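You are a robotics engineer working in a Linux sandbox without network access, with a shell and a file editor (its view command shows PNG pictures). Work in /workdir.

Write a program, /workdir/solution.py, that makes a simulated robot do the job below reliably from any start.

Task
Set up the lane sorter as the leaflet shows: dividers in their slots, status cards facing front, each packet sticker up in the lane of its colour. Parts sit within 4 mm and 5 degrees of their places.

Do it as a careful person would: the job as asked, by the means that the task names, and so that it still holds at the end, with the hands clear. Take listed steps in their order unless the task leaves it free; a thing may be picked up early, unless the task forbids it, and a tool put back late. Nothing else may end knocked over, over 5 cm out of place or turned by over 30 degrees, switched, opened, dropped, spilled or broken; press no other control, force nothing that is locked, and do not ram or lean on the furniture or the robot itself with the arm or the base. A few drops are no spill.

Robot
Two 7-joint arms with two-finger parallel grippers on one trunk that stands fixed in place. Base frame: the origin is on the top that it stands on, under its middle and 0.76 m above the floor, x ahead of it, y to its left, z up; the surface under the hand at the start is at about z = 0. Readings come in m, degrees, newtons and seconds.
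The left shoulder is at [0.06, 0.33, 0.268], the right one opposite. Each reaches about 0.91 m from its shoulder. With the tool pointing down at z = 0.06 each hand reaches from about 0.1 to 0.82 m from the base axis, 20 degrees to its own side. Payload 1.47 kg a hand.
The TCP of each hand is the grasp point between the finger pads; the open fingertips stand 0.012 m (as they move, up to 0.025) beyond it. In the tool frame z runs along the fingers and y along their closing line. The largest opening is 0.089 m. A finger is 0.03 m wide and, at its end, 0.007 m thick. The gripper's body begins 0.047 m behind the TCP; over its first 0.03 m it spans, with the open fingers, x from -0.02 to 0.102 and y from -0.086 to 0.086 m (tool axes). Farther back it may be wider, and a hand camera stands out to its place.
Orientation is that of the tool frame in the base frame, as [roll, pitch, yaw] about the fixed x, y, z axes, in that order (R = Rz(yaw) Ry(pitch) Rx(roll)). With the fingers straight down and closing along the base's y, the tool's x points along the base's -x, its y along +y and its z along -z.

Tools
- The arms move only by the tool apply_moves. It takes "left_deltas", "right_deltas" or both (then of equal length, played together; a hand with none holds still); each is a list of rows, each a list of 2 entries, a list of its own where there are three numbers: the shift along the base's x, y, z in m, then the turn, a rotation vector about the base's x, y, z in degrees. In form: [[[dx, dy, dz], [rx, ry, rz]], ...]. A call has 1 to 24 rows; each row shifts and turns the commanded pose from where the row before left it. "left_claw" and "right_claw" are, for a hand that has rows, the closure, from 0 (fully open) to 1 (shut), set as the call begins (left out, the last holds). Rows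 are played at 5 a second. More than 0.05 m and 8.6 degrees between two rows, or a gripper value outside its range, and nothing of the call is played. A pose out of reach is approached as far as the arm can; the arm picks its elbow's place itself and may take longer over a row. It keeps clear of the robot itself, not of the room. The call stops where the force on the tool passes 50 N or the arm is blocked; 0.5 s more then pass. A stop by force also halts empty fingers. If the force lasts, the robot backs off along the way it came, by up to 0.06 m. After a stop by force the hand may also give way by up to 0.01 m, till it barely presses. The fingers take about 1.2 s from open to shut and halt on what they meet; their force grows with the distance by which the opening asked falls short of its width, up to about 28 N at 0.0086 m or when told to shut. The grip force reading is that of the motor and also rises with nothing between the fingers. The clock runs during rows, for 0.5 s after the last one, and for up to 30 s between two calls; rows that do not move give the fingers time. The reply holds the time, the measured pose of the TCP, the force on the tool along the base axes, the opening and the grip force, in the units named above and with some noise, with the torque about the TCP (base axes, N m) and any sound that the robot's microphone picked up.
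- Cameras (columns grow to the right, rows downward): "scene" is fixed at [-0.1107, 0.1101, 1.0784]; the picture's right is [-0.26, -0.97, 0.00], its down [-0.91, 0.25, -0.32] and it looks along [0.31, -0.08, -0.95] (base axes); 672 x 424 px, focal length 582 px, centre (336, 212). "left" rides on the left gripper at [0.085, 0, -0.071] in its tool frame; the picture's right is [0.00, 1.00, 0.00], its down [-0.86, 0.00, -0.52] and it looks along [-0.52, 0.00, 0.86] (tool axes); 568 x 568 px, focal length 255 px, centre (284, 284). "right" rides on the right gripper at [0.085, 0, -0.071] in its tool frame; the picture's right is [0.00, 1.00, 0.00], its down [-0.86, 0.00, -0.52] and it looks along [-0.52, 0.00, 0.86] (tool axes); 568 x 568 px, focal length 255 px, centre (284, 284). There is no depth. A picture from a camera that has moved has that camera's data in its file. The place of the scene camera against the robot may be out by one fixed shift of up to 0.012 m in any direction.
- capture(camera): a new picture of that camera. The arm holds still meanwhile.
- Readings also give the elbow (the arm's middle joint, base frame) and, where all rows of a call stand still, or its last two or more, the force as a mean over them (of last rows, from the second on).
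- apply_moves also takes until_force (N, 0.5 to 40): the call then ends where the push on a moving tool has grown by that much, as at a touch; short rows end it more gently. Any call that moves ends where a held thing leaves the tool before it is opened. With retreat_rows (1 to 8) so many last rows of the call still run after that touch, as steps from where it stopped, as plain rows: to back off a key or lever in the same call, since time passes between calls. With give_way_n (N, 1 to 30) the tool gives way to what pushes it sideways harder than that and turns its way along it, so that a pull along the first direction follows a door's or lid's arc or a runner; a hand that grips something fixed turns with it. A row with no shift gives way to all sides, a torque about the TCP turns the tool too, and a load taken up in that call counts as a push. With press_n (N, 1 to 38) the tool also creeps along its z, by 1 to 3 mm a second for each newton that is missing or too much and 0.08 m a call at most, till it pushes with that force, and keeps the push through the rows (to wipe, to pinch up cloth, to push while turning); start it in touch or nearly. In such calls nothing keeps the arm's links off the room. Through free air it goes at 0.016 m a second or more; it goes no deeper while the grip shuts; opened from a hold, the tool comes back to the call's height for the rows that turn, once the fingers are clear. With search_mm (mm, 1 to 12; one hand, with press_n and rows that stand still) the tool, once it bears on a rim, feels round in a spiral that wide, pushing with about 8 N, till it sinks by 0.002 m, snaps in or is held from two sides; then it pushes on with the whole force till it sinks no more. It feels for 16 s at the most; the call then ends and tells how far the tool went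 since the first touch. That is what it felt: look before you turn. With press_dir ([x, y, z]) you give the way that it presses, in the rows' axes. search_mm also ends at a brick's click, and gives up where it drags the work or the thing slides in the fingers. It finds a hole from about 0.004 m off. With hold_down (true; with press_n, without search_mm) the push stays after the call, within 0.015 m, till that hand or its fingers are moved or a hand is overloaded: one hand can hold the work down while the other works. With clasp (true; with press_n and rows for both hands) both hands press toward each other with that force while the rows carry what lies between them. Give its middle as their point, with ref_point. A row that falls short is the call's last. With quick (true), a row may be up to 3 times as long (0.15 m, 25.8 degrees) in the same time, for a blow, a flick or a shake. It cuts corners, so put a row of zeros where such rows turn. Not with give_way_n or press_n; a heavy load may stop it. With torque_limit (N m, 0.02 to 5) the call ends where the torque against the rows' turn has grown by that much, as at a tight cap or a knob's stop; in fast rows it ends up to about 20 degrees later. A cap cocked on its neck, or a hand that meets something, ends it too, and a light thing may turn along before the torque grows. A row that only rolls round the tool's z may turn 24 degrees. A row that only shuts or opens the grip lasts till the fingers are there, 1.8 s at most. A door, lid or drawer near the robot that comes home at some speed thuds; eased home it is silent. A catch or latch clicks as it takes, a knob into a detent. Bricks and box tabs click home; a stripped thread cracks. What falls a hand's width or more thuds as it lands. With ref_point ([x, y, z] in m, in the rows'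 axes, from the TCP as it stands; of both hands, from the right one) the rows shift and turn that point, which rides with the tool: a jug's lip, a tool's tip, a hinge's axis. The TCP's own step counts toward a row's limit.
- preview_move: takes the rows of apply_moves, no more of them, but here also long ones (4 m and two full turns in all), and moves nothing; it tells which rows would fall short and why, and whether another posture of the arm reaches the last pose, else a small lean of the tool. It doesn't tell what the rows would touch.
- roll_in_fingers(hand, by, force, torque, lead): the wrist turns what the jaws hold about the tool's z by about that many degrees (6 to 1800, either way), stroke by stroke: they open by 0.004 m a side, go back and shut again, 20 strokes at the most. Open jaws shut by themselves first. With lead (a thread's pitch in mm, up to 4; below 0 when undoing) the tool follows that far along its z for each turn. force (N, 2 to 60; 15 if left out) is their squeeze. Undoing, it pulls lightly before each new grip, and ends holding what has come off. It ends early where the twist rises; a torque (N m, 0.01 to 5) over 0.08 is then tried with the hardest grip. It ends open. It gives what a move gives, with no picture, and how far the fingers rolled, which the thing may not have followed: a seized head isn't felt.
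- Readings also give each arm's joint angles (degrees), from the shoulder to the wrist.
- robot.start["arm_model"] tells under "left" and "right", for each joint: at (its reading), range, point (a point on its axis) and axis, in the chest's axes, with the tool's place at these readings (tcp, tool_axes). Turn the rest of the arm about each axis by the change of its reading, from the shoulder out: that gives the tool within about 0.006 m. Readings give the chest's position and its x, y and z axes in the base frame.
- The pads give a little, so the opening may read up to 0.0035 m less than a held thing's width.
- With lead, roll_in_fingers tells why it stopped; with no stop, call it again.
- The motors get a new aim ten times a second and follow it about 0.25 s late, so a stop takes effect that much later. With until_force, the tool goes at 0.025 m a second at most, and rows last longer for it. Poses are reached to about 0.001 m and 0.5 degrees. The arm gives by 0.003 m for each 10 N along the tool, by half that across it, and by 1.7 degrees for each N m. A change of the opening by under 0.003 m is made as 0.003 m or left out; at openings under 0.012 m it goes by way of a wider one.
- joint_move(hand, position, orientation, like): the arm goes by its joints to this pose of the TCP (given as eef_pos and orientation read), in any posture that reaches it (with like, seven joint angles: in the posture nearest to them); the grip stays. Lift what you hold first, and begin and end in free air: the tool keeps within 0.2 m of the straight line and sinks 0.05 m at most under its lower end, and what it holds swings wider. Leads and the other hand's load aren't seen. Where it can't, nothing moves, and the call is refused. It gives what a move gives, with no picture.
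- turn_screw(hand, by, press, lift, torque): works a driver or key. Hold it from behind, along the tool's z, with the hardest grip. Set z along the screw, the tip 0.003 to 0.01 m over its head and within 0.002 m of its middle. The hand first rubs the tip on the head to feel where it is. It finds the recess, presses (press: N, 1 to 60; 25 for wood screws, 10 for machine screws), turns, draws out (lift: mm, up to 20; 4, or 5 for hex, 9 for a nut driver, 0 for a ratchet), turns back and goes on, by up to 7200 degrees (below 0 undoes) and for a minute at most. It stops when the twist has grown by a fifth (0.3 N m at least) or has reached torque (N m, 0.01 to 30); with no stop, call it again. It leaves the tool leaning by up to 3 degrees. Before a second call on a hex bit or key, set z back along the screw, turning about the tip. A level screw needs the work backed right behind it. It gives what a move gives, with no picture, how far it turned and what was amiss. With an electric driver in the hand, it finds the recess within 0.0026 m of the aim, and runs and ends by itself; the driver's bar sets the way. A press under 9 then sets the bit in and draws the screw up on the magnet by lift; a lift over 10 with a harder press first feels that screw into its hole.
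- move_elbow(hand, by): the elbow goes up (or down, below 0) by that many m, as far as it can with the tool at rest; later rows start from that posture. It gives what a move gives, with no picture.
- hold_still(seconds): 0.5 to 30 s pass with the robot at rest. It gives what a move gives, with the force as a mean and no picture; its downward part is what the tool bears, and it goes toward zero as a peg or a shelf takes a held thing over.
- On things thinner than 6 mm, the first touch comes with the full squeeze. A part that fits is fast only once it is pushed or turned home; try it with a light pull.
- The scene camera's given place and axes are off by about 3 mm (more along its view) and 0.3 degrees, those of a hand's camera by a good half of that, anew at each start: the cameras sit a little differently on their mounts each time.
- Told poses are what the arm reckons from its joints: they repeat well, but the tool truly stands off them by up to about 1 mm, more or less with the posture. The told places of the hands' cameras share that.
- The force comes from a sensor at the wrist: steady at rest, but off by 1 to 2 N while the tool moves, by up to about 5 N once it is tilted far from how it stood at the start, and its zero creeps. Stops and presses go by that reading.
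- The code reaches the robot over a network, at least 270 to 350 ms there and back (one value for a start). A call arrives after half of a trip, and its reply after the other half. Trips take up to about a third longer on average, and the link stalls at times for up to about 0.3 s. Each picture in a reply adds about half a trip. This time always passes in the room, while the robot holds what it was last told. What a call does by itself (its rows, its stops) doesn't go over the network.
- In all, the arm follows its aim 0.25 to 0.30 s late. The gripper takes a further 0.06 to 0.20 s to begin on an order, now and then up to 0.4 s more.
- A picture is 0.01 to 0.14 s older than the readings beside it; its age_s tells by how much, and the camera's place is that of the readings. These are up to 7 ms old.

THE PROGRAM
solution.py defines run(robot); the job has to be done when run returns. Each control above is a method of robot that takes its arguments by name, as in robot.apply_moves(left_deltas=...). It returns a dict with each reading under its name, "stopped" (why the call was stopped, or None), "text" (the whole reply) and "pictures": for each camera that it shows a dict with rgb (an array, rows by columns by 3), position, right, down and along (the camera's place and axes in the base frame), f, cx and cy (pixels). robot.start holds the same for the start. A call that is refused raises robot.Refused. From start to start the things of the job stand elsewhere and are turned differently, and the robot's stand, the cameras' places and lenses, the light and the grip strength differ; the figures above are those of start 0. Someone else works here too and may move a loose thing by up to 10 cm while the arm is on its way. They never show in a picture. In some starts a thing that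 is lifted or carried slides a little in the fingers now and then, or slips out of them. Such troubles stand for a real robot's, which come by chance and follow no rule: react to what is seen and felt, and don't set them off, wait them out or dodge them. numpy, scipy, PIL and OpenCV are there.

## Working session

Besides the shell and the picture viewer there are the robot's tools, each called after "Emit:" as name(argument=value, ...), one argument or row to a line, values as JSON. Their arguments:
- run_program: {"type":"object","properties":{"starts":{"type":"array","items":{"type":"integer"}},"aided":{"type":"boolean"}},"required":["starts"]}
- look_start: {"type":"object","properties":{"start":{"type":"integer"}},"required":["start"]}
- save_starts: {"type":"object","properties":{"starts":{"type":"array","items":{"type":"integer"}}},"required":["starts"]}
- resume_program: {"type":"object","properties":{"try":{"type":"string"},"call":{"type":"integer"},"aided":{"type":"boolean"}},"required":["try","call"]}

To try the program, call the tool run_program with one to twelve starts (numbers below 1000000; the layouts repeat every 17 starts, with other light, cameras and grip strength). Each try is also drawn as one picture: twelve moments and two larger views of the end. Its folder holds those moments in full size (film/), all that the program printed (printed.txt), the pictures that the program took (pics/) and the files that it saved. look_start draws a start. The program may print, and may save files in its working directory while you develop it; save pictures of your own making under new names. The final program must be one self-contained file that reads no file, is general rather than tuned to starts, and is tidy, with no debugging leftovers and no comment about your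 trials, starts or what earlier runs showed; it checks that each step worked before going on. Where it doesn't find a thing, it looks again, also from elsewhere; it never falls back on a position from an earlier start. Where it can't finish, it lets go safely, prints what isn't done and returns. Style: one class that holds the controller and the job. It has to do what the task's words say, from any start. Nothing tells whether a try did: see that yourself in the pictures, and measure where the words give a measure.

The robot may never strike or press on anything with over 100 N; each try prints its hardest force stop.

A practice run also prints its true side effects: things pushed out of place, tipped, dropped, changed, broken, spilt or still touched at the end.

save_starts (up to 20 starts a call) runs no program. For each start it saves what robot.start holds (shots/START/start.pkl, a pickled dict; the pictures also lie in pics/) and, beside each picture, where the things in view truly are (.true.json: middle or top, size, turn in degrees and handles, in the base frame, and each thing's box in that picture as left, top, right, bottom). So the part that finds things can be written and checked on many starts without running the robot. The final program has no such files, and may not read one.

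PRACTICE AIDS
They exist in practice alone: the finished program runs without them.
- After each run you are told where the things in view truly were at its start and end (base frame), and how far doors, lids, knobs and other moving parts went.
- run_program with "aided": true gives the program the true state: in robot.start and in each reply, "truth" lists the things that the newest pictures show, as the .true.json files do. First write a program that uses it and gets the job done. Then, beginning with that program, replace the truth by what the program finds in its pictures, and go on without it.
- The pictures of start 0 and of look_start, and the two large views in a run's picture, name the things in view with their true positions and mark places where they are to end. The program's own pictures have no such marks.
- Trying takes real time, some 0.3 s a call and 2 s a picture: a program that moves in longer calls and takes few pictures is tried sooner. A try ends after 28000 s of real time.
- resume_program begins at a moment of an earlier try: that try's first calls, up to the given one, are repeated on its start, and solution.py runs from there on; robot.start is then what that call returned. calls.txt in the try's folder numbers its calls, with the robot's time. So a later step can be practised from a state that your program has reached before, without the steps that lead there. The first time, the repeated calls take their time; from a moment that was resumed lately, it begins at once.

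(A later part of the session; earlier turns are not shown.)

```bash
cd /workdir; sed -n 1,520p dev/core.py
```

```text
"""Set up the lane sorter as its leaflet shows: dividers, then status cards, then packets.

Every thing is modelled as a few convex blocks. It is found in the hand cameras' pictures by
trying poses against colour maps, and measured by fitting its edges to those in the picture.
Poses are 4 x 4 matrices in m; the sizes of the things are listed in mm.
"""
from contextlib import suppress
from itertools import permutations, product
from types import SimpleNamespace as Record

import cv2
import numpy as np
from scipy.ndimage import grey_closing
from scipy.optimize import least_squares
from scipy.spatial.distance import cdist
from scipy.spatial.transform import Rotation

MM = 0.001
X, Y, Z, YAW, PITCH, ROLL = range(6)

# Rough colour of each kind of surface.
LOOKS = {
    'table': (55, 58, 66), 'grey': (180, 180, 180), 'black': (28, 28, 28),
    'paper': (220, 220, 220), 'rim': (195, 205, 220), 'clear': (80, 80, 80),
    'kraft': (175, 140, 85), 'yellow': (220, 190, 35), 'blue': (75, 135, 220),
    'green': (65, 175, 85), 'red': (220, 70, 60),
}
LOOK_NAMES = list(LOOKS)
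PALETTE = np.array(list(LOOKS.values()), float)
COLOURS = ('yellow', 'blue', 'green', 'red')

# The sorter: x runs from the low front wall to the card holders, y to the left.
FLOOR = 14.5
LANES = (142.5, 47.5, -47.5, -142.5)
DIVIDER_SEATS = (-95, 0, 95)
CARD_SEAT_X, CARD_SEAT_Z = 85, 75
CLEARANCES = {'divider': 0.095, 'card': 0.055, 'packet': 0.045}
# Shifts, along and across the fingers, with which a part is offered to its seat.
SEAT_TRIALS = ((0, 0), (1.5, 0), (-1.5, 0), (0, 1), (0, -1), (3, 0), (-3, 0))
# Seen from behind the fingers, a card seems to stand this much (m) farther along them.
CARD_BIAS = 0.001
# The rack's slots, the packets (length, width, height) and the leaflet's view from above.
DIVIDER_SLOTS = [(0, y, 9) for y in (5, 50, 95)]
CARD_SLOTS = [(x, -68.5, 9) for x in (-75, -25, 25, 75)]
PACKETS = {'yellow': (124, 52, 40), 'blue': (130, 50, 31),
           'green': (120, 54, 35), 'red': (126, 48, 46)}
TRAY_FLOOR = 4
PRINT_CONTRAST = 0.035
LEAFLET_LEAN = 60
LEAFLET_STICKERS = [(54.5, y) for y in (-89.4, -118.9, -148.5, -178.0)]

# A hand's frame is the tool's, flipped so that z points up and the camera sits at -x.
TOOL_DOWN = np.diag([-1.0, 1.0, -1.0])
FULL_OPENING = 0.089
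FINGER_THICKNESS = 0.0145
SHOULDER_X, SHOULDER_Y = 0.06, 0.33
WRIST_MIDDLE = -15
CARRY_Z = 0.22
APPROACH = 0.15
OPEN_X = 0.26  # from here outward a hand can turn without meeting the robot
# Where a fallen part changes hands, and how far apart along it the two grips lie.
HANDOVER_PLACE = (0.34, 0.0, 0.27)
HANDS_APART = 0.05

# How far (pixels) from a model's edge the picture's is looked for, in each round of a fit.
WIDE_RADII, RADII = (9, 7, 5, 4), (4, 3, 2, 2)
# From close by, small faults of a model show, and fewer of its edges are met.
CLOSE_UP_AGREEMENT = 0.27
BLOCK_FACES = ((0, 1, 3, 2), (4, 6, 7, 5), (0, 4, 5, 1), (2, 3, 7, 6), (0, 2, 6, 4), (1, 5, 7, 3))
BLOCK_EDGES = [(a, a + bit) for a in range(8) for bit in (1, 2, 4) if not a & bit]


class LaneSorterJob:
    """The controller and the job."""

    def __init__(self, robot):
        self.robot = robot
        self.left, self.right = (
            Record(side=side, sign=sign, parent=None, load=None, span=0, mount=np.zeros(6))
            for side, sign in (('left', 1), ('right', -1)))
        self.take_readings(robot.start)
        self.part, self.failed_grips = None, set()
        self.base = self.model_base()
        self.rack = self.model_rack()
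        self.leaflet = self.model_leaflet()
        self.dividers = [self.model_divider(number) for number in (1, 2, 3)]
        self.cards = {colour: self.model_card(colour) for colour in COLOURS}
        self.packets = {colour: self.model_packet(colour) for colour in COLOURS}
        self.parts = [*self.dividers, *self.cards.values(), *self.packets.values()]
        for part in self.parts:
            part.grip, part.done, part.doubts = part.grips[0], False, []
            part.origin = part.last_place = part.lie = None
            _, part.width, part.height = part.size
            part.middle = self.pose(z=part.height / 2, yaw=self.angles(part.grip)[0])
            # The turns that leave its outline as it is; the first two keep it upright.
            rolls = range(0, 360, 90 if abs(part.width - part.height) < 0.005 else 180)
            part.turns = [part.middle @ self.pose(yaw=yaw, roll=roll) @ np.linalg.inv(part.middle)
                          for roll, yaw in product(rolls, (0, 180))]

    # ---- The job ---------------------------------------------------------------------------

    def run(self):
        try:
            self.prepare()
            for _ in range(3):
                for part in self.parts:
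                    if not part.done:
                        self.install(part)
                if self.inspect():
                    break
        except (RuntimeError, self.robot.Refused) as trouble:
            print(f'Stopped: {trouble}.')
        self.finish()

    def prepare(self):
        """Find the sorter, read the leaflet and give each part its seat."""
        for hand in (self.left, self.right):
            self.move(hand, self.level(hand.local, max(hand.local[Z, 3], 0.34)))
        self.use(self.right)
        self.locate(self.right, self.base, (0.29, 0.0))
        self.calibrate(self.right)
        order = self.read_leaflet()
        print('Lanes from left to right:', ', '.join(order))
        for divider, y in zip(self.dividers, DIVIDER_SEATS):
            divider.seat = self.pose_mm(0, y, FLOOR)
        for colour, y in zip(order, LANES):
            self.cards[colour].seat = self.pose_mm(CARD_SEAT_X, y, CARD_SEAT_Z)
            self.packets[colour].seat = self.pose_mm(0, y, FLOOR)
        # Tallest packet first: it can be gripped over the top of any that lies close by.
        self.parts = [*self.dividers, *(self.cards[colour] for colour in order),
                      *sorted(self.packets.values(), key=lambda packet: -packet.height)]
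        self.calibrate(self.left)

    def calibrate(self, hand):
        """Learn how the hand's camera sits on its mount, from three views of the sorter."""
        self.use(hand)
        for attempt in range(3):
            x, y = self.base.local[:2, 3]
            views = [self.look_down(hand, x, y + hand.sign * aside, z, yaw + 15 * attempt)
                     for aside, z, yaw in ((0.06, 0.22, 30), (0, 0.28, 120), (-0.06, 0.22, 210))]
            if self.fit_mount(hand, views):
                return
            self.locate(hand, self.base, (x, y))
        raise RuntimeError(f'the views of the {hand.side} camera do not agree')

    def read_leaflet(self):
        """The colours of the lanes from left to right, from the leaflet's view from above."""
        x, y = self.base.local[:2, 3]
        for ahead, aside in ((0.14, -0.05), (0.2, -0.1), (0.08, 0.05), (0.14, -0.2), (0.14, 0.2)):
            self.travel(self.right, self.pose(min(x + ahead, 0.48), y + aside, 0.32, 0, -20))
            view = self.look(self.right)
            if not self.search(self.leaflet, view, (x + 0.2, y), 0.22):
                continue
            maps = self.colour_maps(view)
            pixels = self.project(view, self.carry(self.leaflet.local, self.leaflet.stickers))
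            for order in permutations(COLOURS):
                if all(self.lookup(maps[colour], pixel) > 0.3
                       for colour, pixel in zip(order, pixels)):
                    return order
        raise RuntimeError('the leaflet cannot be read')

    def install(self, part):
        """Bring a part to its seat; after any trouble look for it anew and start over."""
        self.part, lost, misses = part, part.local is None, 0
        for _ in range(12):
            hand = chosen = part.hand
            try:
                self.use(hand)
                upright = not lost or self.find(hand, part)
                if not (upright and self.pick(hand, part)):
                    misses += upright
                    if upright and misses < 3:
                        raise RuntimeError(f'it does not stand ready for the {hand.side} hand')
                    self.find_fallen(hand, part)
                    hand = self.take_up(hand, part)
                self.place(hand, part)
                part.done = self.check(hand, part)
                if part.done:
                    return
                print(f'The {part.name} does not sit right yet.')
                lost = False
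            except (RuntimeError, self.robot.Refused) as trouble:
                print(f'The {part.name}: {trouble}.')
                for each in (self.left, self.right):
                    self.put_back(each)
                lost = part.hand is chosen or part.local is None
        raise RuntimeError(f'the {part.name} will not go to its seat')

    def pick(self, hand, part):
        """Measure an upright part, grip it and lift it; say whether it stood ready for that."""
        if not self.choose_grip(hand, part):
            return False
        view = self.look_at(hand, part)
        # A packet that lies on top of something fits too, but less well.
        demand = 0.7 if part.kind == 'packet' else None
        if not self.track(part, view, (X, Y, YAW, part.tilt), demand=demand):
            return False
        if part.kind == 'card':
            self.orient(part, [view], part.turns[:2])
            if not self.choose_grip(hand, part):
                return False
        left, right = self.finger_margins(part, view)
        opening = part.width + left + right
        aim = part.grip @ self.pose(y=(left - right) / 2)
        self.come_over(hand, self.where(part) @ aim, 0.04, opening)
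        if not self.confirm(hand, part):
            return False
        goal = self.level(self.where(part) @ aim)
        if self.feel_down(hand, goal, 3) and hand.local[Z, 3] > goal[Z, 3] + 0.004:
            if part.kind == 'packet' and part.parent is self.base:
                self.centre_in_lane(hand, part)
            elif abs(left - right) > 0.002:
                self.draw_aside(hand, part, np.sign(left - right))
            raise RuntimeError('the fingers met something')
        if not self.confirm(hand, part):
            return False
        self.grasp(hand, part, part.width)
        part.origin = Record(parent=part.parent, local=part.local)
        self.take_on(hand, part)
        self.move(hand, self.level(hand.local, rise=0.035), step=0.015)
        return True

    def confirm(self, hand, part):
        """Whether, seen from close by, the part stands in line between the fingers."""
        free = {'divider': (Y, YAW), 'card': (X, YAW), 'packet': (X, Y, YAW)}[part.kind]
        return self.track(part, self.look(hand), (*free, part.tilt), 5, CLOSE_UP_AGREEMENT)

    def place(self, hand, part):
        """Lower the held part into its seat, and let go once it bears there."""
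        for attempt, (along, across) in enumerate(SEAT_TRIALS):
            goal = self.where(self.base) @ part.seat @ np.linalg.inv(part.local)
            viewpoint = self.level(goal, CARRY_Z)
            if part.kind == 'card':
                viewpoint[:2, 3] += 0.4 * (self.base.local[:2, 3] - viewpoint[:2, 3])
            self.travel(hand, viewpoint)
            if not self.track(self.base, self.look(hand)):
                self.locate(hand, self.base, self.base.local[:2, 3])
                continue
            goal = self.where(self.base) @ part.seat @ np.linalg.inv(part.local)
            goal = goal @ self.pose_mm(along, across)
            self.come_over(hand, goal, CLEARANCES[part.kind])
            touched = self.feel_down(hand, self.pose(z=-0.006) @ goal,
                                     3 if part.kind == 'packet' else 5)
            # A part that has slid down in the fingers bears early; the check after it tells.
            allowance = 0.011 if part.kind == 'packet' or attempt == 0 else 0.022
            seated = touched and hand.local[Z, 3] < goal[Z, 3] + allowance
            if seated and (attempt > 0 or part.kind == 'packet' or self.base_stayed(hand)):
                self.let_go(hand, self.base)
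                return
            print(f'The {part.name} did not come to rest in its seat; lifting it again.')
        raise RuntimeError('it does not go in')

    def base_stayed(self, hand):
        """Whether the sorter is still where it was measured; if not, a plate would fall over."""
        before = self.base.local
        seen = self.track(self.base, self.look(hand), reach=5, demand=CLOSE_UP_AGREEMENT)
        moved, self.base.local = self.difference(before, self.base.local)[0], before
        return seen and moved < 0.004

    def check(self, hand, part):
        """Look at a part that was just let go, and say whether it sits in its seat."""
        return self.is_seated(part, self.look_at(hand, part), 0.003)

    def is_seated(self, part, view, tolerance):
        before = part.local
        if part.kind == 'packet':
            seen = self.track(part, view, (X, Y, YAW, Z))
        else:
            part.local = part.seat
            seen = self.track(part, view, (Z, PITCH) if part.kind == 'divider' else (Z, ROLL))
            if part.kind == 'card':
                seen = seen and self.has_its_colour(part, view)
                self.orient(part, [view], part.turns[:2])
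        if not seen:
            part.local = before
        *aside, up = part.local[:3, 3] - part.seat[:3, 3]
        turn = self.difference(part.local, part.seat)[1]
        down = up < (0.0035 if part.kind == 'card' else 0.006)
        return seen and down and np.hypot(*aside) < tolerance and turn < 3.5

    def inspect(self):
        """Look into each lane once more, and mark what has left its seat as not done."""
        hand = self.right
        self.use(hand)
        confirmed = set()
        for packet in self.packets.values():
            view = self.look_at(hand, packet)
            confirmed |= {part.name for part in self.parts
                          if abs(part.seat[Y, 3] - packet.seat[Y, 3]) < 0.05
                          and self.is_seated(part, view, 0.0035)}
        for part in self.parts:
            if part.name not in confirmed:
                self.use(part.hand)
                part.done = self.is_seated(part, self.look_at(part.hand, part), 0.0035)
        return all(part.done for part in self.parts)

    def finish(self):
        for hand in (self.left, self.right):
            try:
                self.put_back(hand)
                self.park(hand)
            except (RuntimeError, self.robot.Refused) as trouble:
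                print(f'The {hand.side} hand could not be cleared away: {trouble}.')
        undone = [part.name for part in self.parts if not part.done]
        print('Not done: ' + ', '.join(undone) if undone else 'The lane sorter is set up.')

    # ---- Looking for things ----------------------------------------------------------------

    def look_down(self, hand, x, y, z, yaw, opening=None):
        """A view from above a point, or from as near to that as the free space allows."""
        x = np.clip(x, OPEN_X, 0.42)
        y = np.clip(y, self.side_limit(self.right), self.side_limit(self.left))
        self.travel(hand, self.pose(x, y, z, hand.sign * yaw), opening)
        return self.look(hand)

    def locate(self, hand, thing, centre):
        if not self.seek(hand, thing, [centre]):
            raise RuntimeError(f'the {thing.name} is not to be seen')

    def seek(self, hand, thing, centres, z=0.0):
        """Search for an upright thing round some points, from one viewpoint after another."""
        viewpoints = ((0, 0.34, 20), (0, 0.3, 110), (0, 0.32, 200),
                      (-0.15, 0.36, 160), (0.12, 0.38, 60))
        for (aside, height, yaw), (x, y) in list(product(viewpoints, centres))[:6]:
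            view = self.look_down(hand, x, y + hand.sign * aside, height, yaw)
            if self.search(thing, view, (x, y), 0.24, z):
                return True
        return False

    def find(self, hand, part):
        """Look for a part that is still to be installed; say whether it stands ready to pick."""
        middle = self.base.local[:2, 3]
        if part.last_place is None and part.local is not None:
            part.last_place = self.where(part)[:2, 3]
        if part.kind == 'packet':
            centres = [centre for centre in (part.last_place, middle + (0.08, -0.33), middle)
                       if centre is not None]
            if not self.seek(hand, part, centres, TRAY_FLOOR * MM):
                return False
            self.attach(part, self.base)
            if (np.abs(part.local[:2, 3]) < (0.09, 0.2)).all():
                part.local[Z, 3] = FLOOR * MM
            else:
                self.attach(part, None)
            part.origin = Record(parent=part.parent, local=part.local)
            return True
        centre = middle + (0.06, 0.35) if self.rack.local is None else self.rack.local[:2, 3]
        self.locate(hand, self.rack, centre)
        for aside, yaw in ((-0.04, 180), (0.02, 150), (-0.08, 90)):
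            x, y = self.rack.local[:2, 3]
            view = self.look_down(hand, x, y + aside, CARRY_Z, yaw)
            self.track(self.rack, view)
            self.take_stock(view)
            if part.local is not None:
                return True
        # One that slipped from the fingers may have dropped into its seat.
        part.parent, part.local = self.base, part.seat
        if not self.check(hand, part):
            part.local = None
        return part.local is not None

    def take_stock(self, view):
        """Tell the waiting plates their slots; if a divider is missing, the first gets none."""
        waiting = [part for part in self.parts if part.kind != 'packet' and not part.done]
        for part in waiting:
            part.parent, part.local = self.rack, None
        slots = DIVIDER_SLOTS[::-1]
        for part in reversed(waiting):
            if part.kind == 'card':
                scores = [self.likeness(part, view, self.rack.local @ self.pose_mm(*slot))
                          for slot in CARD_SLOTS]
                choices = [CARD_SLOTS[index] for index in np.argsort(scores)[::-1]]
            else:
                choices = slots
            while choices and part.local is None:
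                slot = part.local = self.pose_mm(*choices.pop(0))
                seen = self.track(part, view) and (
                    part.kind != 'card' or self.has_its_colour(part, view))
                aside = (part.local - slot)[:3, 3] @ part.grips[0][:3, Y]
                if not seen or abs(aside) > 0.006 or self.difference(part.local, slot)[1] > 3:
                    part.local = None

    def other_packets(self, part, view, centre):
        """The packets other than this part that are in their lanes or show round a point."""
        return [other for other in self.packets.values() if other is not part and (
            other.done or (other.local is not None and self.track(other, view))
            or self.search(other, view, centre, 0.2, TRAY_FLOOR * MM))]

    def look_at(self, hand, part):
        """A view of a part from above, of a plate from a little aside; it finds the sorter too."""
        for _ in range(3):
            viewpoint = self.level(self.where(part) @ part.grip, CARRY_Z)
            if part.kind != 'packet':
                centre = self.base.local[:2, 3] if part.parent is self.base else (1, 0)
                aside = viewpoint[:2, Y] * 0.06
                viewpoint[:2, 3] += aside * np.copysign(1, aside @ (centre - viewpoint[:2, 3]))
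            self.travel(hand, viewpoint, FULL_OPENING if part.kind == 'packet' else None)
            view = self.look(hand)
            if part.parent is not self.base or self.track(self.base, view):
                return view
            self.locate(hand, self.base, self.base.local[:2, 3])
        raise RuntimeError('the sorter cannot be made out')

    # ---- Gripping --------------------------------------------------------------------------

    def choose_grip(self, hand, part):
        """Choose a grip that suits both taking and seating a part, or leave it to the other arm."""
        cards = [self.edge_points([card]) for card in self.cards.values() if card.done]
        choices = []
        for grip in part.grips:
            ends = self.level(self.where(part) @ grip), self.base.local @ part.seat @ grip
            clear = all(self.headroom(end, 0, card) > 0 for end, card in product(ends, cards))
            if clear and (hand.side, id(grip)) not in self.failed_grips:
                oddness = 1500 * abs(grip[X, 3]) + 4 * abs(self.angles(grip)[1])
                choices.append((oddness + sum(self.strain(hand, end) for end in ends), grip, ends))
        for _, grip, ends in sorted(choices, key=lambda choice: choice[0]):
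            if all(self.plan(hand, end)[1] for end in ends):
                part.grip = grip
                return True
        part.hand = self.other(hand)
        return False

    def finger_margins(self, part, view):
        """How wide of a part to keep the fingers, on its left and on its right."""
        if part.kind != 'packet':
            return 0.01, 0.01
        pose = self.where(part) @ part.grip
        neighbours = [self.base, *self.dividers, *self.other_packets(part, view, pose[:2, 3])]
        x, y, _ = self.carry(np.linalg.inv(pose), self.edge_points(neighbours)).T
        rooms = [(side * y[(np.abs(x) < 0.02) & (side * y > 0)]).min(initial=1) - part.width / 2
                 for side in (1, -1)]
        return np.clip((np.array(rooms) - FINGER_THICKNESS) / 2, 0.0015, 0.012)

    def draw_aside(self, hand, part, side):
        """With a finger resting on a lower neighbour, draw the packet away by its upper edge."""
        self.move(hand, self.level(hand.local, rise=0.0015))
        self.grasp(hand, part, part.width)
        self.move(hand, hand.local @ self.pose(y=side * 0.01), step=0.005, until_force=5)
        self.set_opening(hand, part.width + 0.008)

    def centre_in_lane(self, hand, part):
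        """Drag a packet to the middle of the lane that it lies in, to make room for the fingers."""
        lane = min(LANES, key=lambda y: abs(y * MM - part.local[Y, 3]))
        middle = self.base.local @ self.pose_mm(0, lane, FLOOR, 180 * (part.local[X, X] < 0))
        top = self.where(part) @ self.pose(z=part.height + self.fingertip(0))
        self.drag(hand, part, top, middle @ np.linalg.inv(self.where(part)))

    def drag(self, hand, part, touch, pull):
        """Press the shut fingertips lightly on a part and draw it along."""
        self.reach_down(hand, touch @ self.pose(z=-0.004), 0)
        self.move(hand, pull @ hand.local, step=0.003, press_n=4)
        self.move(hand, self.level(hand.local, CARRY_Z))
        part.parent, part.local = None, pull @ self.where(part)
        part.last_place = part.local[:2, 3]

    def set_opening(self, hand, opening):
        self.move(hand, hand.local, opening=opening)

    def grasp(self, hand, part, span):
        """Close the fingers on a part that is so wide between them; on a packet, gently."""
        before, hand.span = hand.opening, span
        self.set_opening(hand, span - 0.006 if part.kind == 'packet' else max(span - 0.012, 0))
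        if not self.holds(hand):
            self.set_opening(hand, before)
            raise RuntimeError('the grip missed')

    @staticmethod
    def holds(hand):
        return max(hand.span - 0.0045, 0.001) < hand.opening < hand.span + 0.004

    def take_on(self, hand, part):
        """Note that the hand holds the part at its grip, centred and squared by the fingers."""
        self.attach(part, hand)
        hand.load = part
        along, _, up = self.carry(part.local, part.grip[:3, 3])
        along -= CARD_BIAS if part.kind == 'card' else 0
        part.local = self.pose(along, 0, up) @ np.linalg.inv(part.grip)

    def let_go(self, hand, support):
        part, hand.load = hand.load, None
        self.attach(part, support)
        self.set_opening(hand, hand.span + (0.005 if part.kind == 'packet' else 0.018))

    def put_back(self, hand):
        """Set down what the hand still holds where it was taken from."""
        part = hand.load
        if part is None:
            return
        support = part.origin.parent
        pose = part.origin.local if support is None else support.local @ part.origin.local
        goal = pose @ np.linalg.inv(part.local)
        with suppress(RuntimeError):
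            self.come_over(hand, goal, 0.06)
        with suppress(RuntimeError):
            if hand.load:
                self.feel_down(hand, self.level(hand.local, goal[Z, 3] - 0.006), 3)
        if hand.load:
            self.let_go(hand, support)

    # ---- A part that has fallen ------------------------------------------------------------

    def find_fallen(self, hand, part):
        """Look from three sides round where a part was lost, then round what was found."""
        centre, part.parent, part.local = part.last_place, None, None
        elsewhere = () if centre is None else ((0, 0.15), (0, -0.15), (0.12, 0), (-0.12, 0), (0, 0))
        for attempt, aside in enumerate(elsewhere):
            views = [self.look_down(hand, *centre, 0.25, yaw - 15 * attempt, FULL_OPENING)
                     for yaw in (210, 120, 30)]
            self.track(self.base, views[-1], reach=5)
            self.other_packets(part, views[-1], centre)
            middle, score = self.search_fallen(part, views, centre)
            part.local = middle @ np.linalg.inv(part.middle)
            for radii in () if part.kind == 'divider' else (WIDE_RADII, RADII):
                part.doubts = self.orient(part, views, part.turns)
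                score = self.refine(part, views, range(6), radii=radii)
            # A faint match counts only when it shows in the same place twice.
            leeway = 0.06 if score > 0.42 else 0.008 if score > 0.2 else 0
            if np.linalg.norm(middle[:2, 3] - centre) < leeway:
                return
            centre = middle[:2, 3] if score > 0.33 else part.last_place + aside
```

```bash
cd /workdir; sed -n 520,1010p dev/core.py
```

```text
            centre = middle[:2, 3] if score > 0.33 else part.last_place + aside
            part.local = None
        raise RuntimeError('it is not to be found')

    def take_up(self, hand, part):
        """Lift a fallen part; return the hand that in the end holds it from its top."""
        middle = part.local @ part.middle
        if part.lie is None or self.difference(part.lie.middle, middle)[0] > 0.005:
            part.lie = Record(middle=middle, grips=0, pulls=[])
        way = self.best_way(hand, self.ways_up(part))
        if way is None and part.kind == 'card':
            raise RuntimeError('it cannot be taken by its faces')
        if way is None or (part.lie.grips > len(part.lie.pulls) and part.kind != 'card'):
            self.drag_clear(hand, part)
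            raise RuntimeError('it needed more room')
        hand = way.hand
        part.lie.grips += 1
        self.reach_down(hand, way.goal, way.opening)
        self.move(hand, hand.local @ self.pose(z=way.advance))
        self.grasp(hand, part, way.span)
        home, part.lie = part.origin, None
        part.grip, part.origin = way.grip, Record(parent=None, local=part.local)
        self.take_on(hand, part)
        self.move(hand, self.pose(z=0.03) @ hand.local @ self.pose(z=0.03), step=0.01)
        for _ in range(2):
            if part.kind == 'packet' and part.doubts:
                self.show(hand, part)
        while part.local[Z, Z] < 0.5:
            hand = self.hand_over(hand, part)
        if part.kind == 'divider':
            # Either end may go to the front.
            part.local = min(part.local @ part.turns[:2], key=lambda local: self.strain(
                hand, self.base.local @ part.seat @ np.linalg.inv(local)))
        part.grip, part.origin = np.linalg.inv(part.local), home or part.origin
        if part.kind == 'packet' and part.grip[X, X] < 0:
            part.origin = Record(parent=self.base, local=part.seat @ part.turns[1])
            raise RuntimeError('it is held the wrong way round')
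        return hand

    def side_grip(self, part, turn, along):
        """A grip over any long side of a part: its pose, its span, and the depth it can spare."""
        _, span, depth = part.size @ np.abs(turn[:3, :3])
        bite = np.clip(depth - 0.02, 0.008, 0.022)
        grip = part.middle @ turn @ self.pose(along, 0, depth / 2 - bite + self.fingertip(span))
        return grip, span, bite - min(depth, 0.01)

    def ways_up(self, part):
        """Grips on a fallen part that have room round them, each with a cost."""
        obstacles = self.obstacles(part)
        ways = []
        # A card must not be squeezed edge to edge.
        rolls = [0] if part.kind == 'card' else [0, 90, 180, 270]
        for share, yaw, roll in product(np.linspace(-0.32, 0.32, 7), (0, 180), rolls):
            along = share * part.size[X]
            grip, span, spare = self.side_grip(part, self.pose(yaw=yaw, roll=roll), along)
            lean = np.degrees(np.arccos(np.clip((part.local @ grip)[Z, Z], -1, 1)))
            # A grip that is not from the top must leave an end free for the other hand.
            if lean > 55 or (roll and along + HANDS_APART > part.size[X] / 2 - 0.012):
                continue
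            cost = 2 * lean + (100 + along / MM if roll else abs(along) / MM)
            if part.kind == 'packet' and (yaw == 0) != (roll % 180 == 0):
                cost += 300
            for margin in (0.007, 0.005, 0.003):
                opening = span + 2 * margin
                # The fingertips come forward as they close.
                advance = self.fingertip(span) - self.fingertip(opening)
                goal = part.local @ grip @ self.pose(z=-advance)
                room = min(self.headroom(goal, opening, obstacles), 0.003)
                if room > -spare - 0.003:
                    ways.append(Record(cost=cost - 8000 * room - 10000 * margin, goal=goal,
                                       opening=opening, advance=advance, grip=grip, span=span))
        return ways

    def drag_clear(self, hand, part):
        """Drag a fallen part toward more room, and not a way that it has already refused."""
        obstacles, rim = self.obstacles(part), self.carry(part.local, part.points[::3])
        walls = obstacles[obstacles[:, Z] > rim[:, Z].min() + 0.004, :2]
        middle = part.local @ part.middle

        def was_tried(shift):
            return any(heading @ shift > 0.6 * np.linalg.norm(shift) for heading in part.lie.pulls)

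        def crowding(shift):
            gaps = [cdist(walls, rim[:, :2] + share * shift).min(1) for share in (0.5, 1)]
            return np.sum((np.array(gaps) + 0.004) ** -2)

        shifts = [self.pose(yaw=yaw)[:2, X] * length
                  for yaw, length in product(range(0, 360, 20), (0.015, 0.04))]
        pull = self.pose(*min(shifts, key=lambda shift: (was_tried(shift), crowding(shift))))
        part.lie.pulls.append(pull[:2, 3] / np.linalg.norm(pull[:2, 3]))
        ways = []
        rise = 1 / np.abs(2 * middle[Z, :3] / part.size).max()
        for share, yaw in product(np.linspace(-0.32, 0.32, 5), range(0, 360, 30)):
            spot = self.carry(middle, part.size * (share, 0, 0))
            goal = self.pose(*spot, yaw) @ self.pose(z=rise + self.fingertip(0))
            room = min(self.headroom(end, 0, obstacles) for end in (goal, pull @ goal))
            if room > -0.001:
                ways.append(Record(cost=150 * abs(share) - 3000 * min(room, 0.01), goal=goal))
        way = self.best_way(hand, ways)
        if way is None:
            raise RuntimeError('there is no room to get at it')
        self.drag(way.hand, part, way.goal, pull)

    def best_way(self, hand, ways):
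        """The cheapest of these ways to a part that this hand, or else the other, can go."""
        for each in (hand, self.other(hand)) if ways else ():
            self.use(each)
            for way in sorted(ways, key=lambda way: way.cost + self.strain(each, way.goal))[:12]:
                if all(self.plan(each, way.goal @ self.pose(z=back))[1] for back in (0, APPROACH)):
                    way.hand = each
                    return way
        return None

    def obstacles(self, part):
        """Points on the other things' edges, and on the ground round a part."""
        steps = np.arange(-0.2, 0.2, 0.004)
        ground = np.array(list(product(*(part.local[:2, 3, None] + steps), [0.0])))
        for thing in (self.rack, self.base):
            *half, top = thing.corners[:8].max(0)
            spots = self.carry(np.linalg.inv(thing.local), ground)[:, :2]
            ground[(np.abs(spots) < half).all(1), Z] = top
        others = [thing for thing in self.known_things() if thing is not part]
        return np.r_[ground, self.edge_points(others)]

    def headroom(self, pose, opening, obstacles):
        """How far a hand at this pose could go on along its fingers without meeting anything."""
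        x, y, z = self.carry(np.linalg.inv(pose), obstacles).T
        outward = (np.abs(y) - opening / 2) / MM
        fingers = np.interp(outward, (8, 17, 26, 42, 43), (0, 36, 36, 61, 999)) * MM
        underside = np.where(np.abs(x) < 0.017, fingers - self.fingertip(opening), 1)
        body = (-0.11 < x) & (x < 0.021) & (np.abs(y) < 0.06)
        return (np.where(body, np.minimum(underside, 0.047), underside) - z).min()

    def hold_out(self, hand):
        """Hold out a part at a slant, with its top toward the other hand."""
        self.use(hand)
        yaw = 0 if hand.sign * hand.load.local[Y, Z] < -0.5 else 180
        self.travel(hand, self.pose(*HANDOVER_PLACE, roll=-45 * hand.sign) @ self.pose(yaw=yaw))

    def show(self, hand, packet):
        """Let the other hand's camera see whether the sticker is where it is thought to be."""
        self.hold_out(hand)
        other = self.other(hand)
        slant = self.pose(*HANDOVER_PLACE, roll=45 * hand.sign)
        self.travel(other, slant @ self.pose(0, 0.11 * other.sign, 0.11), FULL_OPENING)
        view = self.look(other)
        held = packet.local
        self.track(packet, view, (X, Y, Z), reach=5)
        seen = packet.local
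        packet.doubts = self.orient(packet, [view], packet.doubts)
        packet.local = held @ np.linalg.inv(seen) @ packet.local

    def hand_over(self, giver, part):
        """Pass a part to the other hand, which takes it a quarter turn nearer to its top."""
        taker = self.other(giver)
        self.hold_out(giver)
        # The hands meet back to back and at a right angle.
        middle = part.local @ part.middle
        turn = self.pose(yaw=180, roll=90 * np.sign(giver.local[Z, Y]))
        turn[:3, :3] = middle[:3, :3].T @ turn[:3, :3]
        part.grip, span, _ = self.side_grip(part, turn, min(middle[X, 3] - HANDS_APART, 0))
        opening = FULL_OPENING if span > 0.01 else 0.028
        if part.kind == 'packet':
            self.travel(taker, self.where(part) @ part.grip @ self.pose(z=APPROACH), opening)
            self.track(part, self.look(taker), (X, Y, Z), reach=15)
        if self.reach_down(taker, self.where(part) @ part.grip, opening):
            self.move(taker, taker.local @ self.pose(z=APPROACH))
            raise RuntimeError('the other hand met something')
        self.grasp(taker, part, span)
        self.let_go(giver, None)
        self.take_on(taker, part)
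        self.move(giver, giver.local @ self.pose(z=0.1))
        self.use(taker)
        return taker

    # ---- Poses -----------------------------------------------------------------------------

    @staticmethod
    def pose(x=0.0, y=0.0, z=0.0, yaw=0.0, pitch=0.0, roll=0.0):
        matrix = np.eye(4)
        matrix[:3, :3] = Rotation.from_euler('ZYX', (yaw, pitch, roll), degrees=True).as_matrix()
        matrix[:3, 3] = x, y, z
        return matrix

    def pose_mm(self, x=0.0, y=0.0, z=0.0, *angles):
        return self.pose(x * MM, y * MM, z * MM, *angles)

    @staticmethod
    def angles(pose):
        """Yaw, pitch and roll of a pose."""
        return Rotation.from_matrix(pose[:3, :3]).as_euler('ZYX', degrees=True)

    @staticmethod
    def carry(pose, points):
        return points @ pose[:3, :3].T + pose[:3, 3]

    @staticmethod
    def difference(first, second):
        """Distance (m) and turn (degrees) between two poses."""
        turn = Rotation.from_matrix(first[:3, :3].T @ second[:3, :3]).magnitude()
        return np.linalg.norm(first[:3, 3] - second[:3, 3]), np.degrees(turn)

    def where(self, thing):
        """Pose in the robot's frame; a thing rides with its parent: rack, sorter or hand."""
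        return thing.local if thing.parent is None else self.where(thing.parent) @ thing.local

    def known_things(self):
        things = (self.base, self.rack, self.leaflet, *self.parts)
        return [thing for thing in things if thing.local is not None]

    def edge_points(self, things):
        return np.concatenate([self.carry(self.where(thing), thing.points) for thing in things])

    def attach(self, thing, parent):
        """Let a part ride with another parent from now on, and remember where that was."""
        pose = self.where(thing)
        thing.parent, thing.last_place = parent, pose[:2, 3]
        thing.local = pose if parent is None else np.linalg.inv(self.where(parent)) @ pose

    # ---- Models ----------------------------------------------------------------------------

    @staticmethod
    def block(xs, ys, zs):
        return np.array(list(product(sorted(xs), sorted(ys), sorted(zs))), float)

    @staticmethod
    def fence(xs, ys, z, margin):
        """Pairs of points, just inside and just outside a rectangle's sides."""
        steps = (np.arange(8) + 1) / 9
        pairs = []
        for step, side in product(steps, (0, 1)):
            inward = margin * np.array((1, -1)) * (1 - 2 * side)
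            pairs.append([(xs[side] + d, np.interp(step, (0, 1), ys), z) for d in inward])
            pairs.append([(np.interp(step, (0, 1), xs), ys[side] + d, z) for d in inward])
        return np.array(pairs)

    @staticmethod
    def model(name, blocks, probes, agreement=0.5, corner_radius=0, thin=False, **details):
        """A thing made of blocks (corners, look or six looks), with probes to find it by.

        A probe is a colour map's name, a weight, and pairs of points of which the first
        is higher in that map than the second. Agreement is the share of its edges that
        must show in a picture for it to count as seen. Of a thin thing, only the outline is used.
        """
        planes, looks, points, directions = [], [], [], []
        for corners, look in blocks:
            faces = corners[np.array(BLOCK_FACES)] * MM
            normals = np.cross(faces[:, 2] - faces[:, 0], faces[:, 3] - faces[:, 1])
            normals /= np.linalg.norm(normals, axis=1, keepdims=True)
            planes.append(np.c_[normals, -(normals * faces.mean(1)).sum(1)])
            looks.append([LOOK_NAMES.index(each) for each in np.broadcast_to(look, 6)])
            for start, end in corners[np.array(BLOCK_EDGES)]:
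                length = np.linalg.norm(end - start)
                straight = length - 2 * corner_radius
                count = int(straight / 4)
                for step in range(count):
                    direction = (end - start) / length
                    distance = corner_radius + straight * (step + 0.5) / count
                    points.append((start + direction * distance) * MM)
                    directions.append(direction)
        return Record(
            name=name, parent=None, local=None, planes=np.array(planes), looks=np.array(looks),
            corners=np.concatenate([corners for corners, _ in blocks]) * MM,
            points=np.array(points), directions=np.array(directions), agreement=agreement,
            thin=thin,
            probes=[(key, weight, np.array(pairs, float) * MM) for key, weight, pairs in probes],
            **details)

    def model_base(self):
        blocks = [(self.block((-88, 90), (-198, 198), (0, FLOOR)), 'grey'),
                  (self.block((-88, -80), (-198, 198), (FLOOR, 28)), 'grey'),
                  (self.block((80, 90), (-198, 198), (FLOOR, 75.5)), 'grey')]
        for side in (-1, 1):
            wall = self.block((-80, 80), (190 * side, 198 * side), (FLOOR, 70))
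            wall[[1, 3], Z] = 40
            blocks.append((wall, 'grey'))
        for y in DIVIDER_SEATS:
            blocks.append((self.block((-80, -71), (y - 5.6, y + 5.6), (FLOOR, 40)), 'black'))
            blocks.append((self.block((71, 80), (y - 5.6, y + 5.6), (FLOOR, 56)), 'black'))
        for y in LANES:
            blocks.append((self.block((86.5, 90), (y - 43.5, y + 43.5), (75.5, 105)), 'black'))
            blocks.append((self.block((80, 86.5), (y - 36, y + 36), (75.5, 80)), 'black'))
            for side in (-1, 1):
                post = self.block((80, 86.5), (y + 36 * side, y + 43.5 * side), (75.5, 104))
                blocks.append((post, 'black'))
        walls = self.fence((-88, 86), (-198, 198), 0, 12)
        walls[..., Z] = np.interp(walls[..., X], (-76, -60, 74), (28, 44, 74))
        holders = [((55, y + d, 50), (86, y + d, 92)) for y in LANES for d in (-25, 25)]
        ribs = [((x, y + d, z), (x, y, z))
                for y in DIVIDER_SEATS for d in (-25, 25) for x, z in ((-75, 36), (75, 48))]
        probes = [('light', 0.65, walls), ('light', 0.2, holders), ('light', 0.15, ribs)]
        return self.model('sorter base', blocks, probes)

    def model_rack(self):
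        blocks = [(self.block((-100, 100), (-115, 115), (8.8, 9)), 'kraft')]
        for (x, y, z), side in product(CARD_SLOTS, (-1, 1)):
            clip = self.block((x + 1.5 * side, x + 5.5 * side), (y - 31, y + 31), (z, z + 18))
            blocks.append((clip, 'kraft'))
        cards = [((x, y + d, z + 45), (x, d - y, z + 45))
                 for x, y, z in CARD_SLOTS for d in (-20, 20)]
        probes = [('kraft', 0.7, self.fence((-100, 100), (-115, 115), 9, 10)),
                  ('vivid', 0.3, cards)]
        return self.model('rack', blocks, probes, agreement=0.3)

    def model_leaflet(self):
        """The sheet leans back from its lower edge, which is at the origin."""
        lean = self.pose(z=8, pitch=-LEAFLET_LEAN)
        sheet = self.carry(lean, self.block((0, 297), (-210, 210), (-1, 0)))
        border = self.carry(lean, self.fence((0, 297), (-210, 210), 0, 14))
        stickers = self.carry(lean, np.array([(*spot, 0) for spot in LEAFLET_STICKERS])) * MM
        return self.model('leaflet', [(sheet, 'paper')], [('light', 1, border)], agreement=0.15,
                          stickers=stickers)

    def model_divider(self, number):
        plate = self.block((-79, 79), (-1.5, 1.5), (0, 65))
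        looks = ('rim', 'rim', 'clear', 'clear', 'rim', 'rim')
        return self.model(f'divider {number}', [(plate, looks)], [], corner_radius=6,
                          kind='divider', hand=self.left, size=np.array([158, 3, 65]) * MM,
                          grips=[self.pose_mm(0, 0, 66, yaw) for yaw in (0, 180)],
                          tilt=ROLL)

    def model_card(self, colour):
        """The print is on the face toward -x."""
        plate = self.block((-1, 1), (-39, 39), (0, 60))
        border = self.fence((-39, 39), (15, 60), 0, 8)[..., (Z, X, Y)]
        lettering = [[(-1, y, z) for y in range(-30, 31)] for z in range(31, 47, 2)]
        return self.model(f'{colour} card', [(plate, colour)], [(colour, 1, border)], thin=True,
                          kind='card', hand=self.left, size=np.array([78, 2, 60]) * MM,
                          colour=colour, mark=np.array(lettering) * MM,
                          grips=[self.pose_mm(0, 0, 63, yaw, pitch)
                                 for yaw in (90, 270) for pitch in (0, 15, -15)],
                          tilt=PITCH)

    def model_packet(self, colour):
        """The sticker is at the end toward -x, the white label at the other."""
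        length, width, height = PACKETS[colour]
        sticker = -0.243 * length + np.array((-23, 23)), (-21, 21)
        label = 0.228 * length + np.array((-28, 28)), (-18, 18)
        # The card is rounded and dented, so its outline lies a little inside the full size.
        x, y = length / 2 - 0.8, width / 2 - 0.8
        box = self.block((-x, x), (-y, y), (0, height))
        blocks = [(box, 'kraft'), (self.block(*sticker, (height, height + 0.1)), colour),
                  (self.block(*label, (height, height + 0.1)), 'paper')]
        probes = [(colour, 0.6, self.fence(*sticker, height, 6)),
                  ('light', 0.4, self.fence(*label, height, 5))]
        patch = [[(-0.243 * length + x, y, height + 0.1) for x in np.linspace(-18, 18, 61)]
                 for y in range(-14, 15, 4)]
        depth = max(12, height - 22)
        grip_z = (height - depth) * MM + self.fingertip(width * MM)
        return self.model(f'{colour} packet', blocks, probes, agreement=0.42,
                          kind='packet', hand=self.right, size=np.array(PACKETS[colour]) * MM,
                          colour=colour, mark=np.array(patch) * MM,
                          grips=[self.pose(ahead, 0, grip_z) for ahead in (0, 0.02, 0.042)],
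                          tilt=Z)

    @staticmethod
    def fingertip(opening):
        """How far the fingertips stand beyond the TCP at this opening."""
        return np.sqrt(0.055 ** 2 - (opening / 2 - 0.009) ** 2) - 0.0299

    # ---- Pictures --------------------------------------------------------------------------

    def look(self, hand):
        """A new view of the hand's camera, with a mask of what the gripper leaves free."""
        self.take_readings(self.robot.hold_still(seconds=0.5))
        picture = self.robot.capture(camera=hand.side)['pictures'][hand.side]
        told = np.eye(4)
        axes = np.array([picture['right'], picture['down'], picture['along']], float).T
        told[:3, :3] = Rotation.from_matrix(axes).as_matrix()
        told[:3, 3] = picture['position']
        image = cv2.GaussianBlur(picture['rgb'].astype(np.float32), (0, 0), 0.7)
        view = Record(hand=hand, told=told, image=image, focal=picture['f'], maps=None,
                      centre=np.array([picture['cx'], picture['cy']]) - 0.5)
        half, tip = hand.opening / 2, -self.fingertip(hand.opening)
        knuckle = tip + 0.061
        pieces = [self.block((-0.021, 0.02), (-0.04, 0.04), (0.047, 0.07))]
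        for side in (-1, 1):
            finger = self.block((-0.016, 0.016), (0, 1), (tip, tip + 0.036))
            finger[:, Y] = side * (half + np.tile((0, 0, 0.008, 0.017), 2))
            link = self.block((-0.016, 0.016), (0, 1), (tip + 0.036, knuckle + 0.012))
            link[:, Y] = side * np.tile((half, 0.008, half + 0.026, half + 0.034), 2)
            pieces += [finger, link]
        blocked = np.zeros(image.shape[:2], np.uint8)
        for piece in pieces:
            pixels = self.project(view, self.carry(hand.local, piece))
            cv2.fillConvexPoly(blocked, cv2.convexHull(pixels.round().astype(np.int32)), 1)
        blocked[int(view.centre[1] + 0.70 * view.focal):] = 1
        blocked[0] = blocked[:, 0] = blocked[:, -1] = 1
        view.free = cv2.dilate(blocked, np.ones((13, 13), np.uint8)) == 0
        return view

    def camera(self, view):
        """The camera's pose: the told one, corrected by how it sits on its mount."""
        return view.told @ self.pose_mm(*view.hand.mount)

    def project(self, view, points):
        camera = self.camera(view)
        seen = (points - camera[:3, 3]) @ camera[:3, :3]
        return seen[..., :2] / np.maximum(seen[..., 2:], 1e-4) * view.focal + view.centre

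    @staticmethod
    def lookup(array, pixels, *layer):
        """Nearest values; pixels outside the picture take those of its border."""
        rows = np.clip(pixels[..., 1] + 0.5, 0, array.shape[0] - 1).astype(int)
        columns = np.clip(pixels[..., 0] + 0.5, 0, array.shape[1] - 1).astype(int)
        return array[(rows, columns, *layer)]

    @staticmethod
    def chroma(rgb):
        return (rgb - rgb.mean(-1, keepdims=True)) / (rgb.sum(-1, keepdims=True) + 20)

    def colour_maps(self, view):
        """How much each pixel looks like each colour, like kraft, and light (0 to about 1)."""
        if view.maps is None:
            image = cv2.GaussianBlur(view.image, (0, 0), 1.0)
            chroma = self.chroma(image)
            view.maps = {}
            for name in (*COLOURS, 'kraft'):
                wanted = self.chroma(np.array(LOOKS[name], np.float32))
                size = np.linalg.norm(wanted)
                along = chroma @ wanted / size
                across = np.sqrt(np.maximum((chroma ** 2).sum(-1) - along ** 2, 0))
                view.maps[name] = np.clip((along - 1.5 * across) / size, 0, 1)
            view.maps['vivid'] = np.max([view.maps[name] for name in COLOURS], axis=0)
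            view.maps['light'] = 0.5 * np.log(image.min(-1) + 15)
            for values in view.maps.values():
                values[~view.free] = np.nan
        return view.maps

    def strange_lines(self, view, part):
        """For eight directions, how clearly a rim like the part's shows that no known thing has."""
        if part.kind == 'divider':
            shade = view.image[..., 2] / float(np.percentile(view.image, 90))
        else:
            looks = [part.colour] + ['kraft'] * (part.kind == 'packet')
            patches = np.nan_to_num(np.max([self.colour_maps(view)[look] for look in looks], 0))
            shade = 2 * np.hypot(*np.gradient(np.minimum(patches, 0.6)))
        xx, xy, yy = (cv2.Sobel(shade, -1, 2 - order, order, scale=0.25) for order in range(3))
        known = np.zeros((8, *shade.shape), np.uint8)
        for thing in self.known_things():
            outline = self.outline(view, thing)
            columns, rows = self.edge_pixels(outline, self.where(thing)).round().astype(int).T
            known[self.direction(outline.normals) - 4, rows, columns] = 1
        lines = []
        for way in range(8):
            cos, sin = float(np.cos(way * np.pi / 8)), float(np.sin(way * np.pi / 8))
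            reach = np.array([round(4 * cos), round(4 * sin)])
            stroke = cv2.line(np.zeros((9, 9), np.float32), 4 - reach, 4 + reach, 1)
            across = xx * sin ** 2 - 2 * xy * sin * cos + yy * cos ** 2
            ridge = cv2.filter2D(-across - np.abs(xx + yy - across), -1, stroke / stroke.sum())
            line = np.maximum(ridge, 0) / (np.abs(ridge) + 0.006)
            explained = cv2.dilate(known[[way - 1, way, way - 7]].max(0), np.ones((5, 5)))
            lines.append(np.where(view.free, np.minimum(line, 1 - 0.75 * explained), 0.15))
        return np.array(lines, np.float32)

    @staticmethod
    def direction(steps):
        """In which of eight directions these steps in a picture run."""
        return np.round(np.arctan2(steps[..., 1], steps[..., 0]) * 8 / np.pi).astype(int) % 8

    def cast(self, view, pixels):
        """Depth, look and normal of the known surface that shows at each of these pixels."""
        camera = self.camera(view)
        rays = np.c_[(pixels - view.centre) / view.focal, np.ones(len(pixels))] @ camera[:3, :3].T
        depth = np.full(len(pixels), np.inf)
        look = np.full(len(pixels), LOOK_NAMES.index('table'))
        normal = np.zeros((len(pixels), 3))
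        for thing in self.known_things():
            inverse = np.linalg.inv(self.where(thing))
            height = thing.planes @ (inverse @ camera[:, 3])
            slope = (thing.planes[..., :3] @ (inverse[:3, :3] @ rays.T)) + 1e-12
            reach = -height[..., None] / slope
            entries = np.where(slope < 0, reach, -np.inf)
            entry, leave = entries.max(1), np.where(slope > 0, reach, np.inf).min(1)
            entry[(entry > leave) | (entry < 0)] = np.inf
            hit = np.flatnonzero(entry.min(0) < depth)
            block = entry[:, hit].argmin(0)
            face = entries[block, :, hit].argmax(1)
            depth[hit] = entry[block, hit]
            look[hit] = thing.looks[block, face]
            normal[hit] = thing.planes[block, face, :3] @ inverse[:3, :3]
        return depth, look, normal

    def unhidden(self, view, points):
        """Indices of the points that neither the gripper nor a known thing hides."""
        pixels = self.project(view, points)
        free = np.flatnonzero(self.lookup(view.free, pixels))
        camera = self.camera(view)
        depth = (points[free] - camera[:3, 3]) @ camera[:3, 2]
        return free[self.cast(view, pixels[free])[0] > depth - 0.0005]
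```

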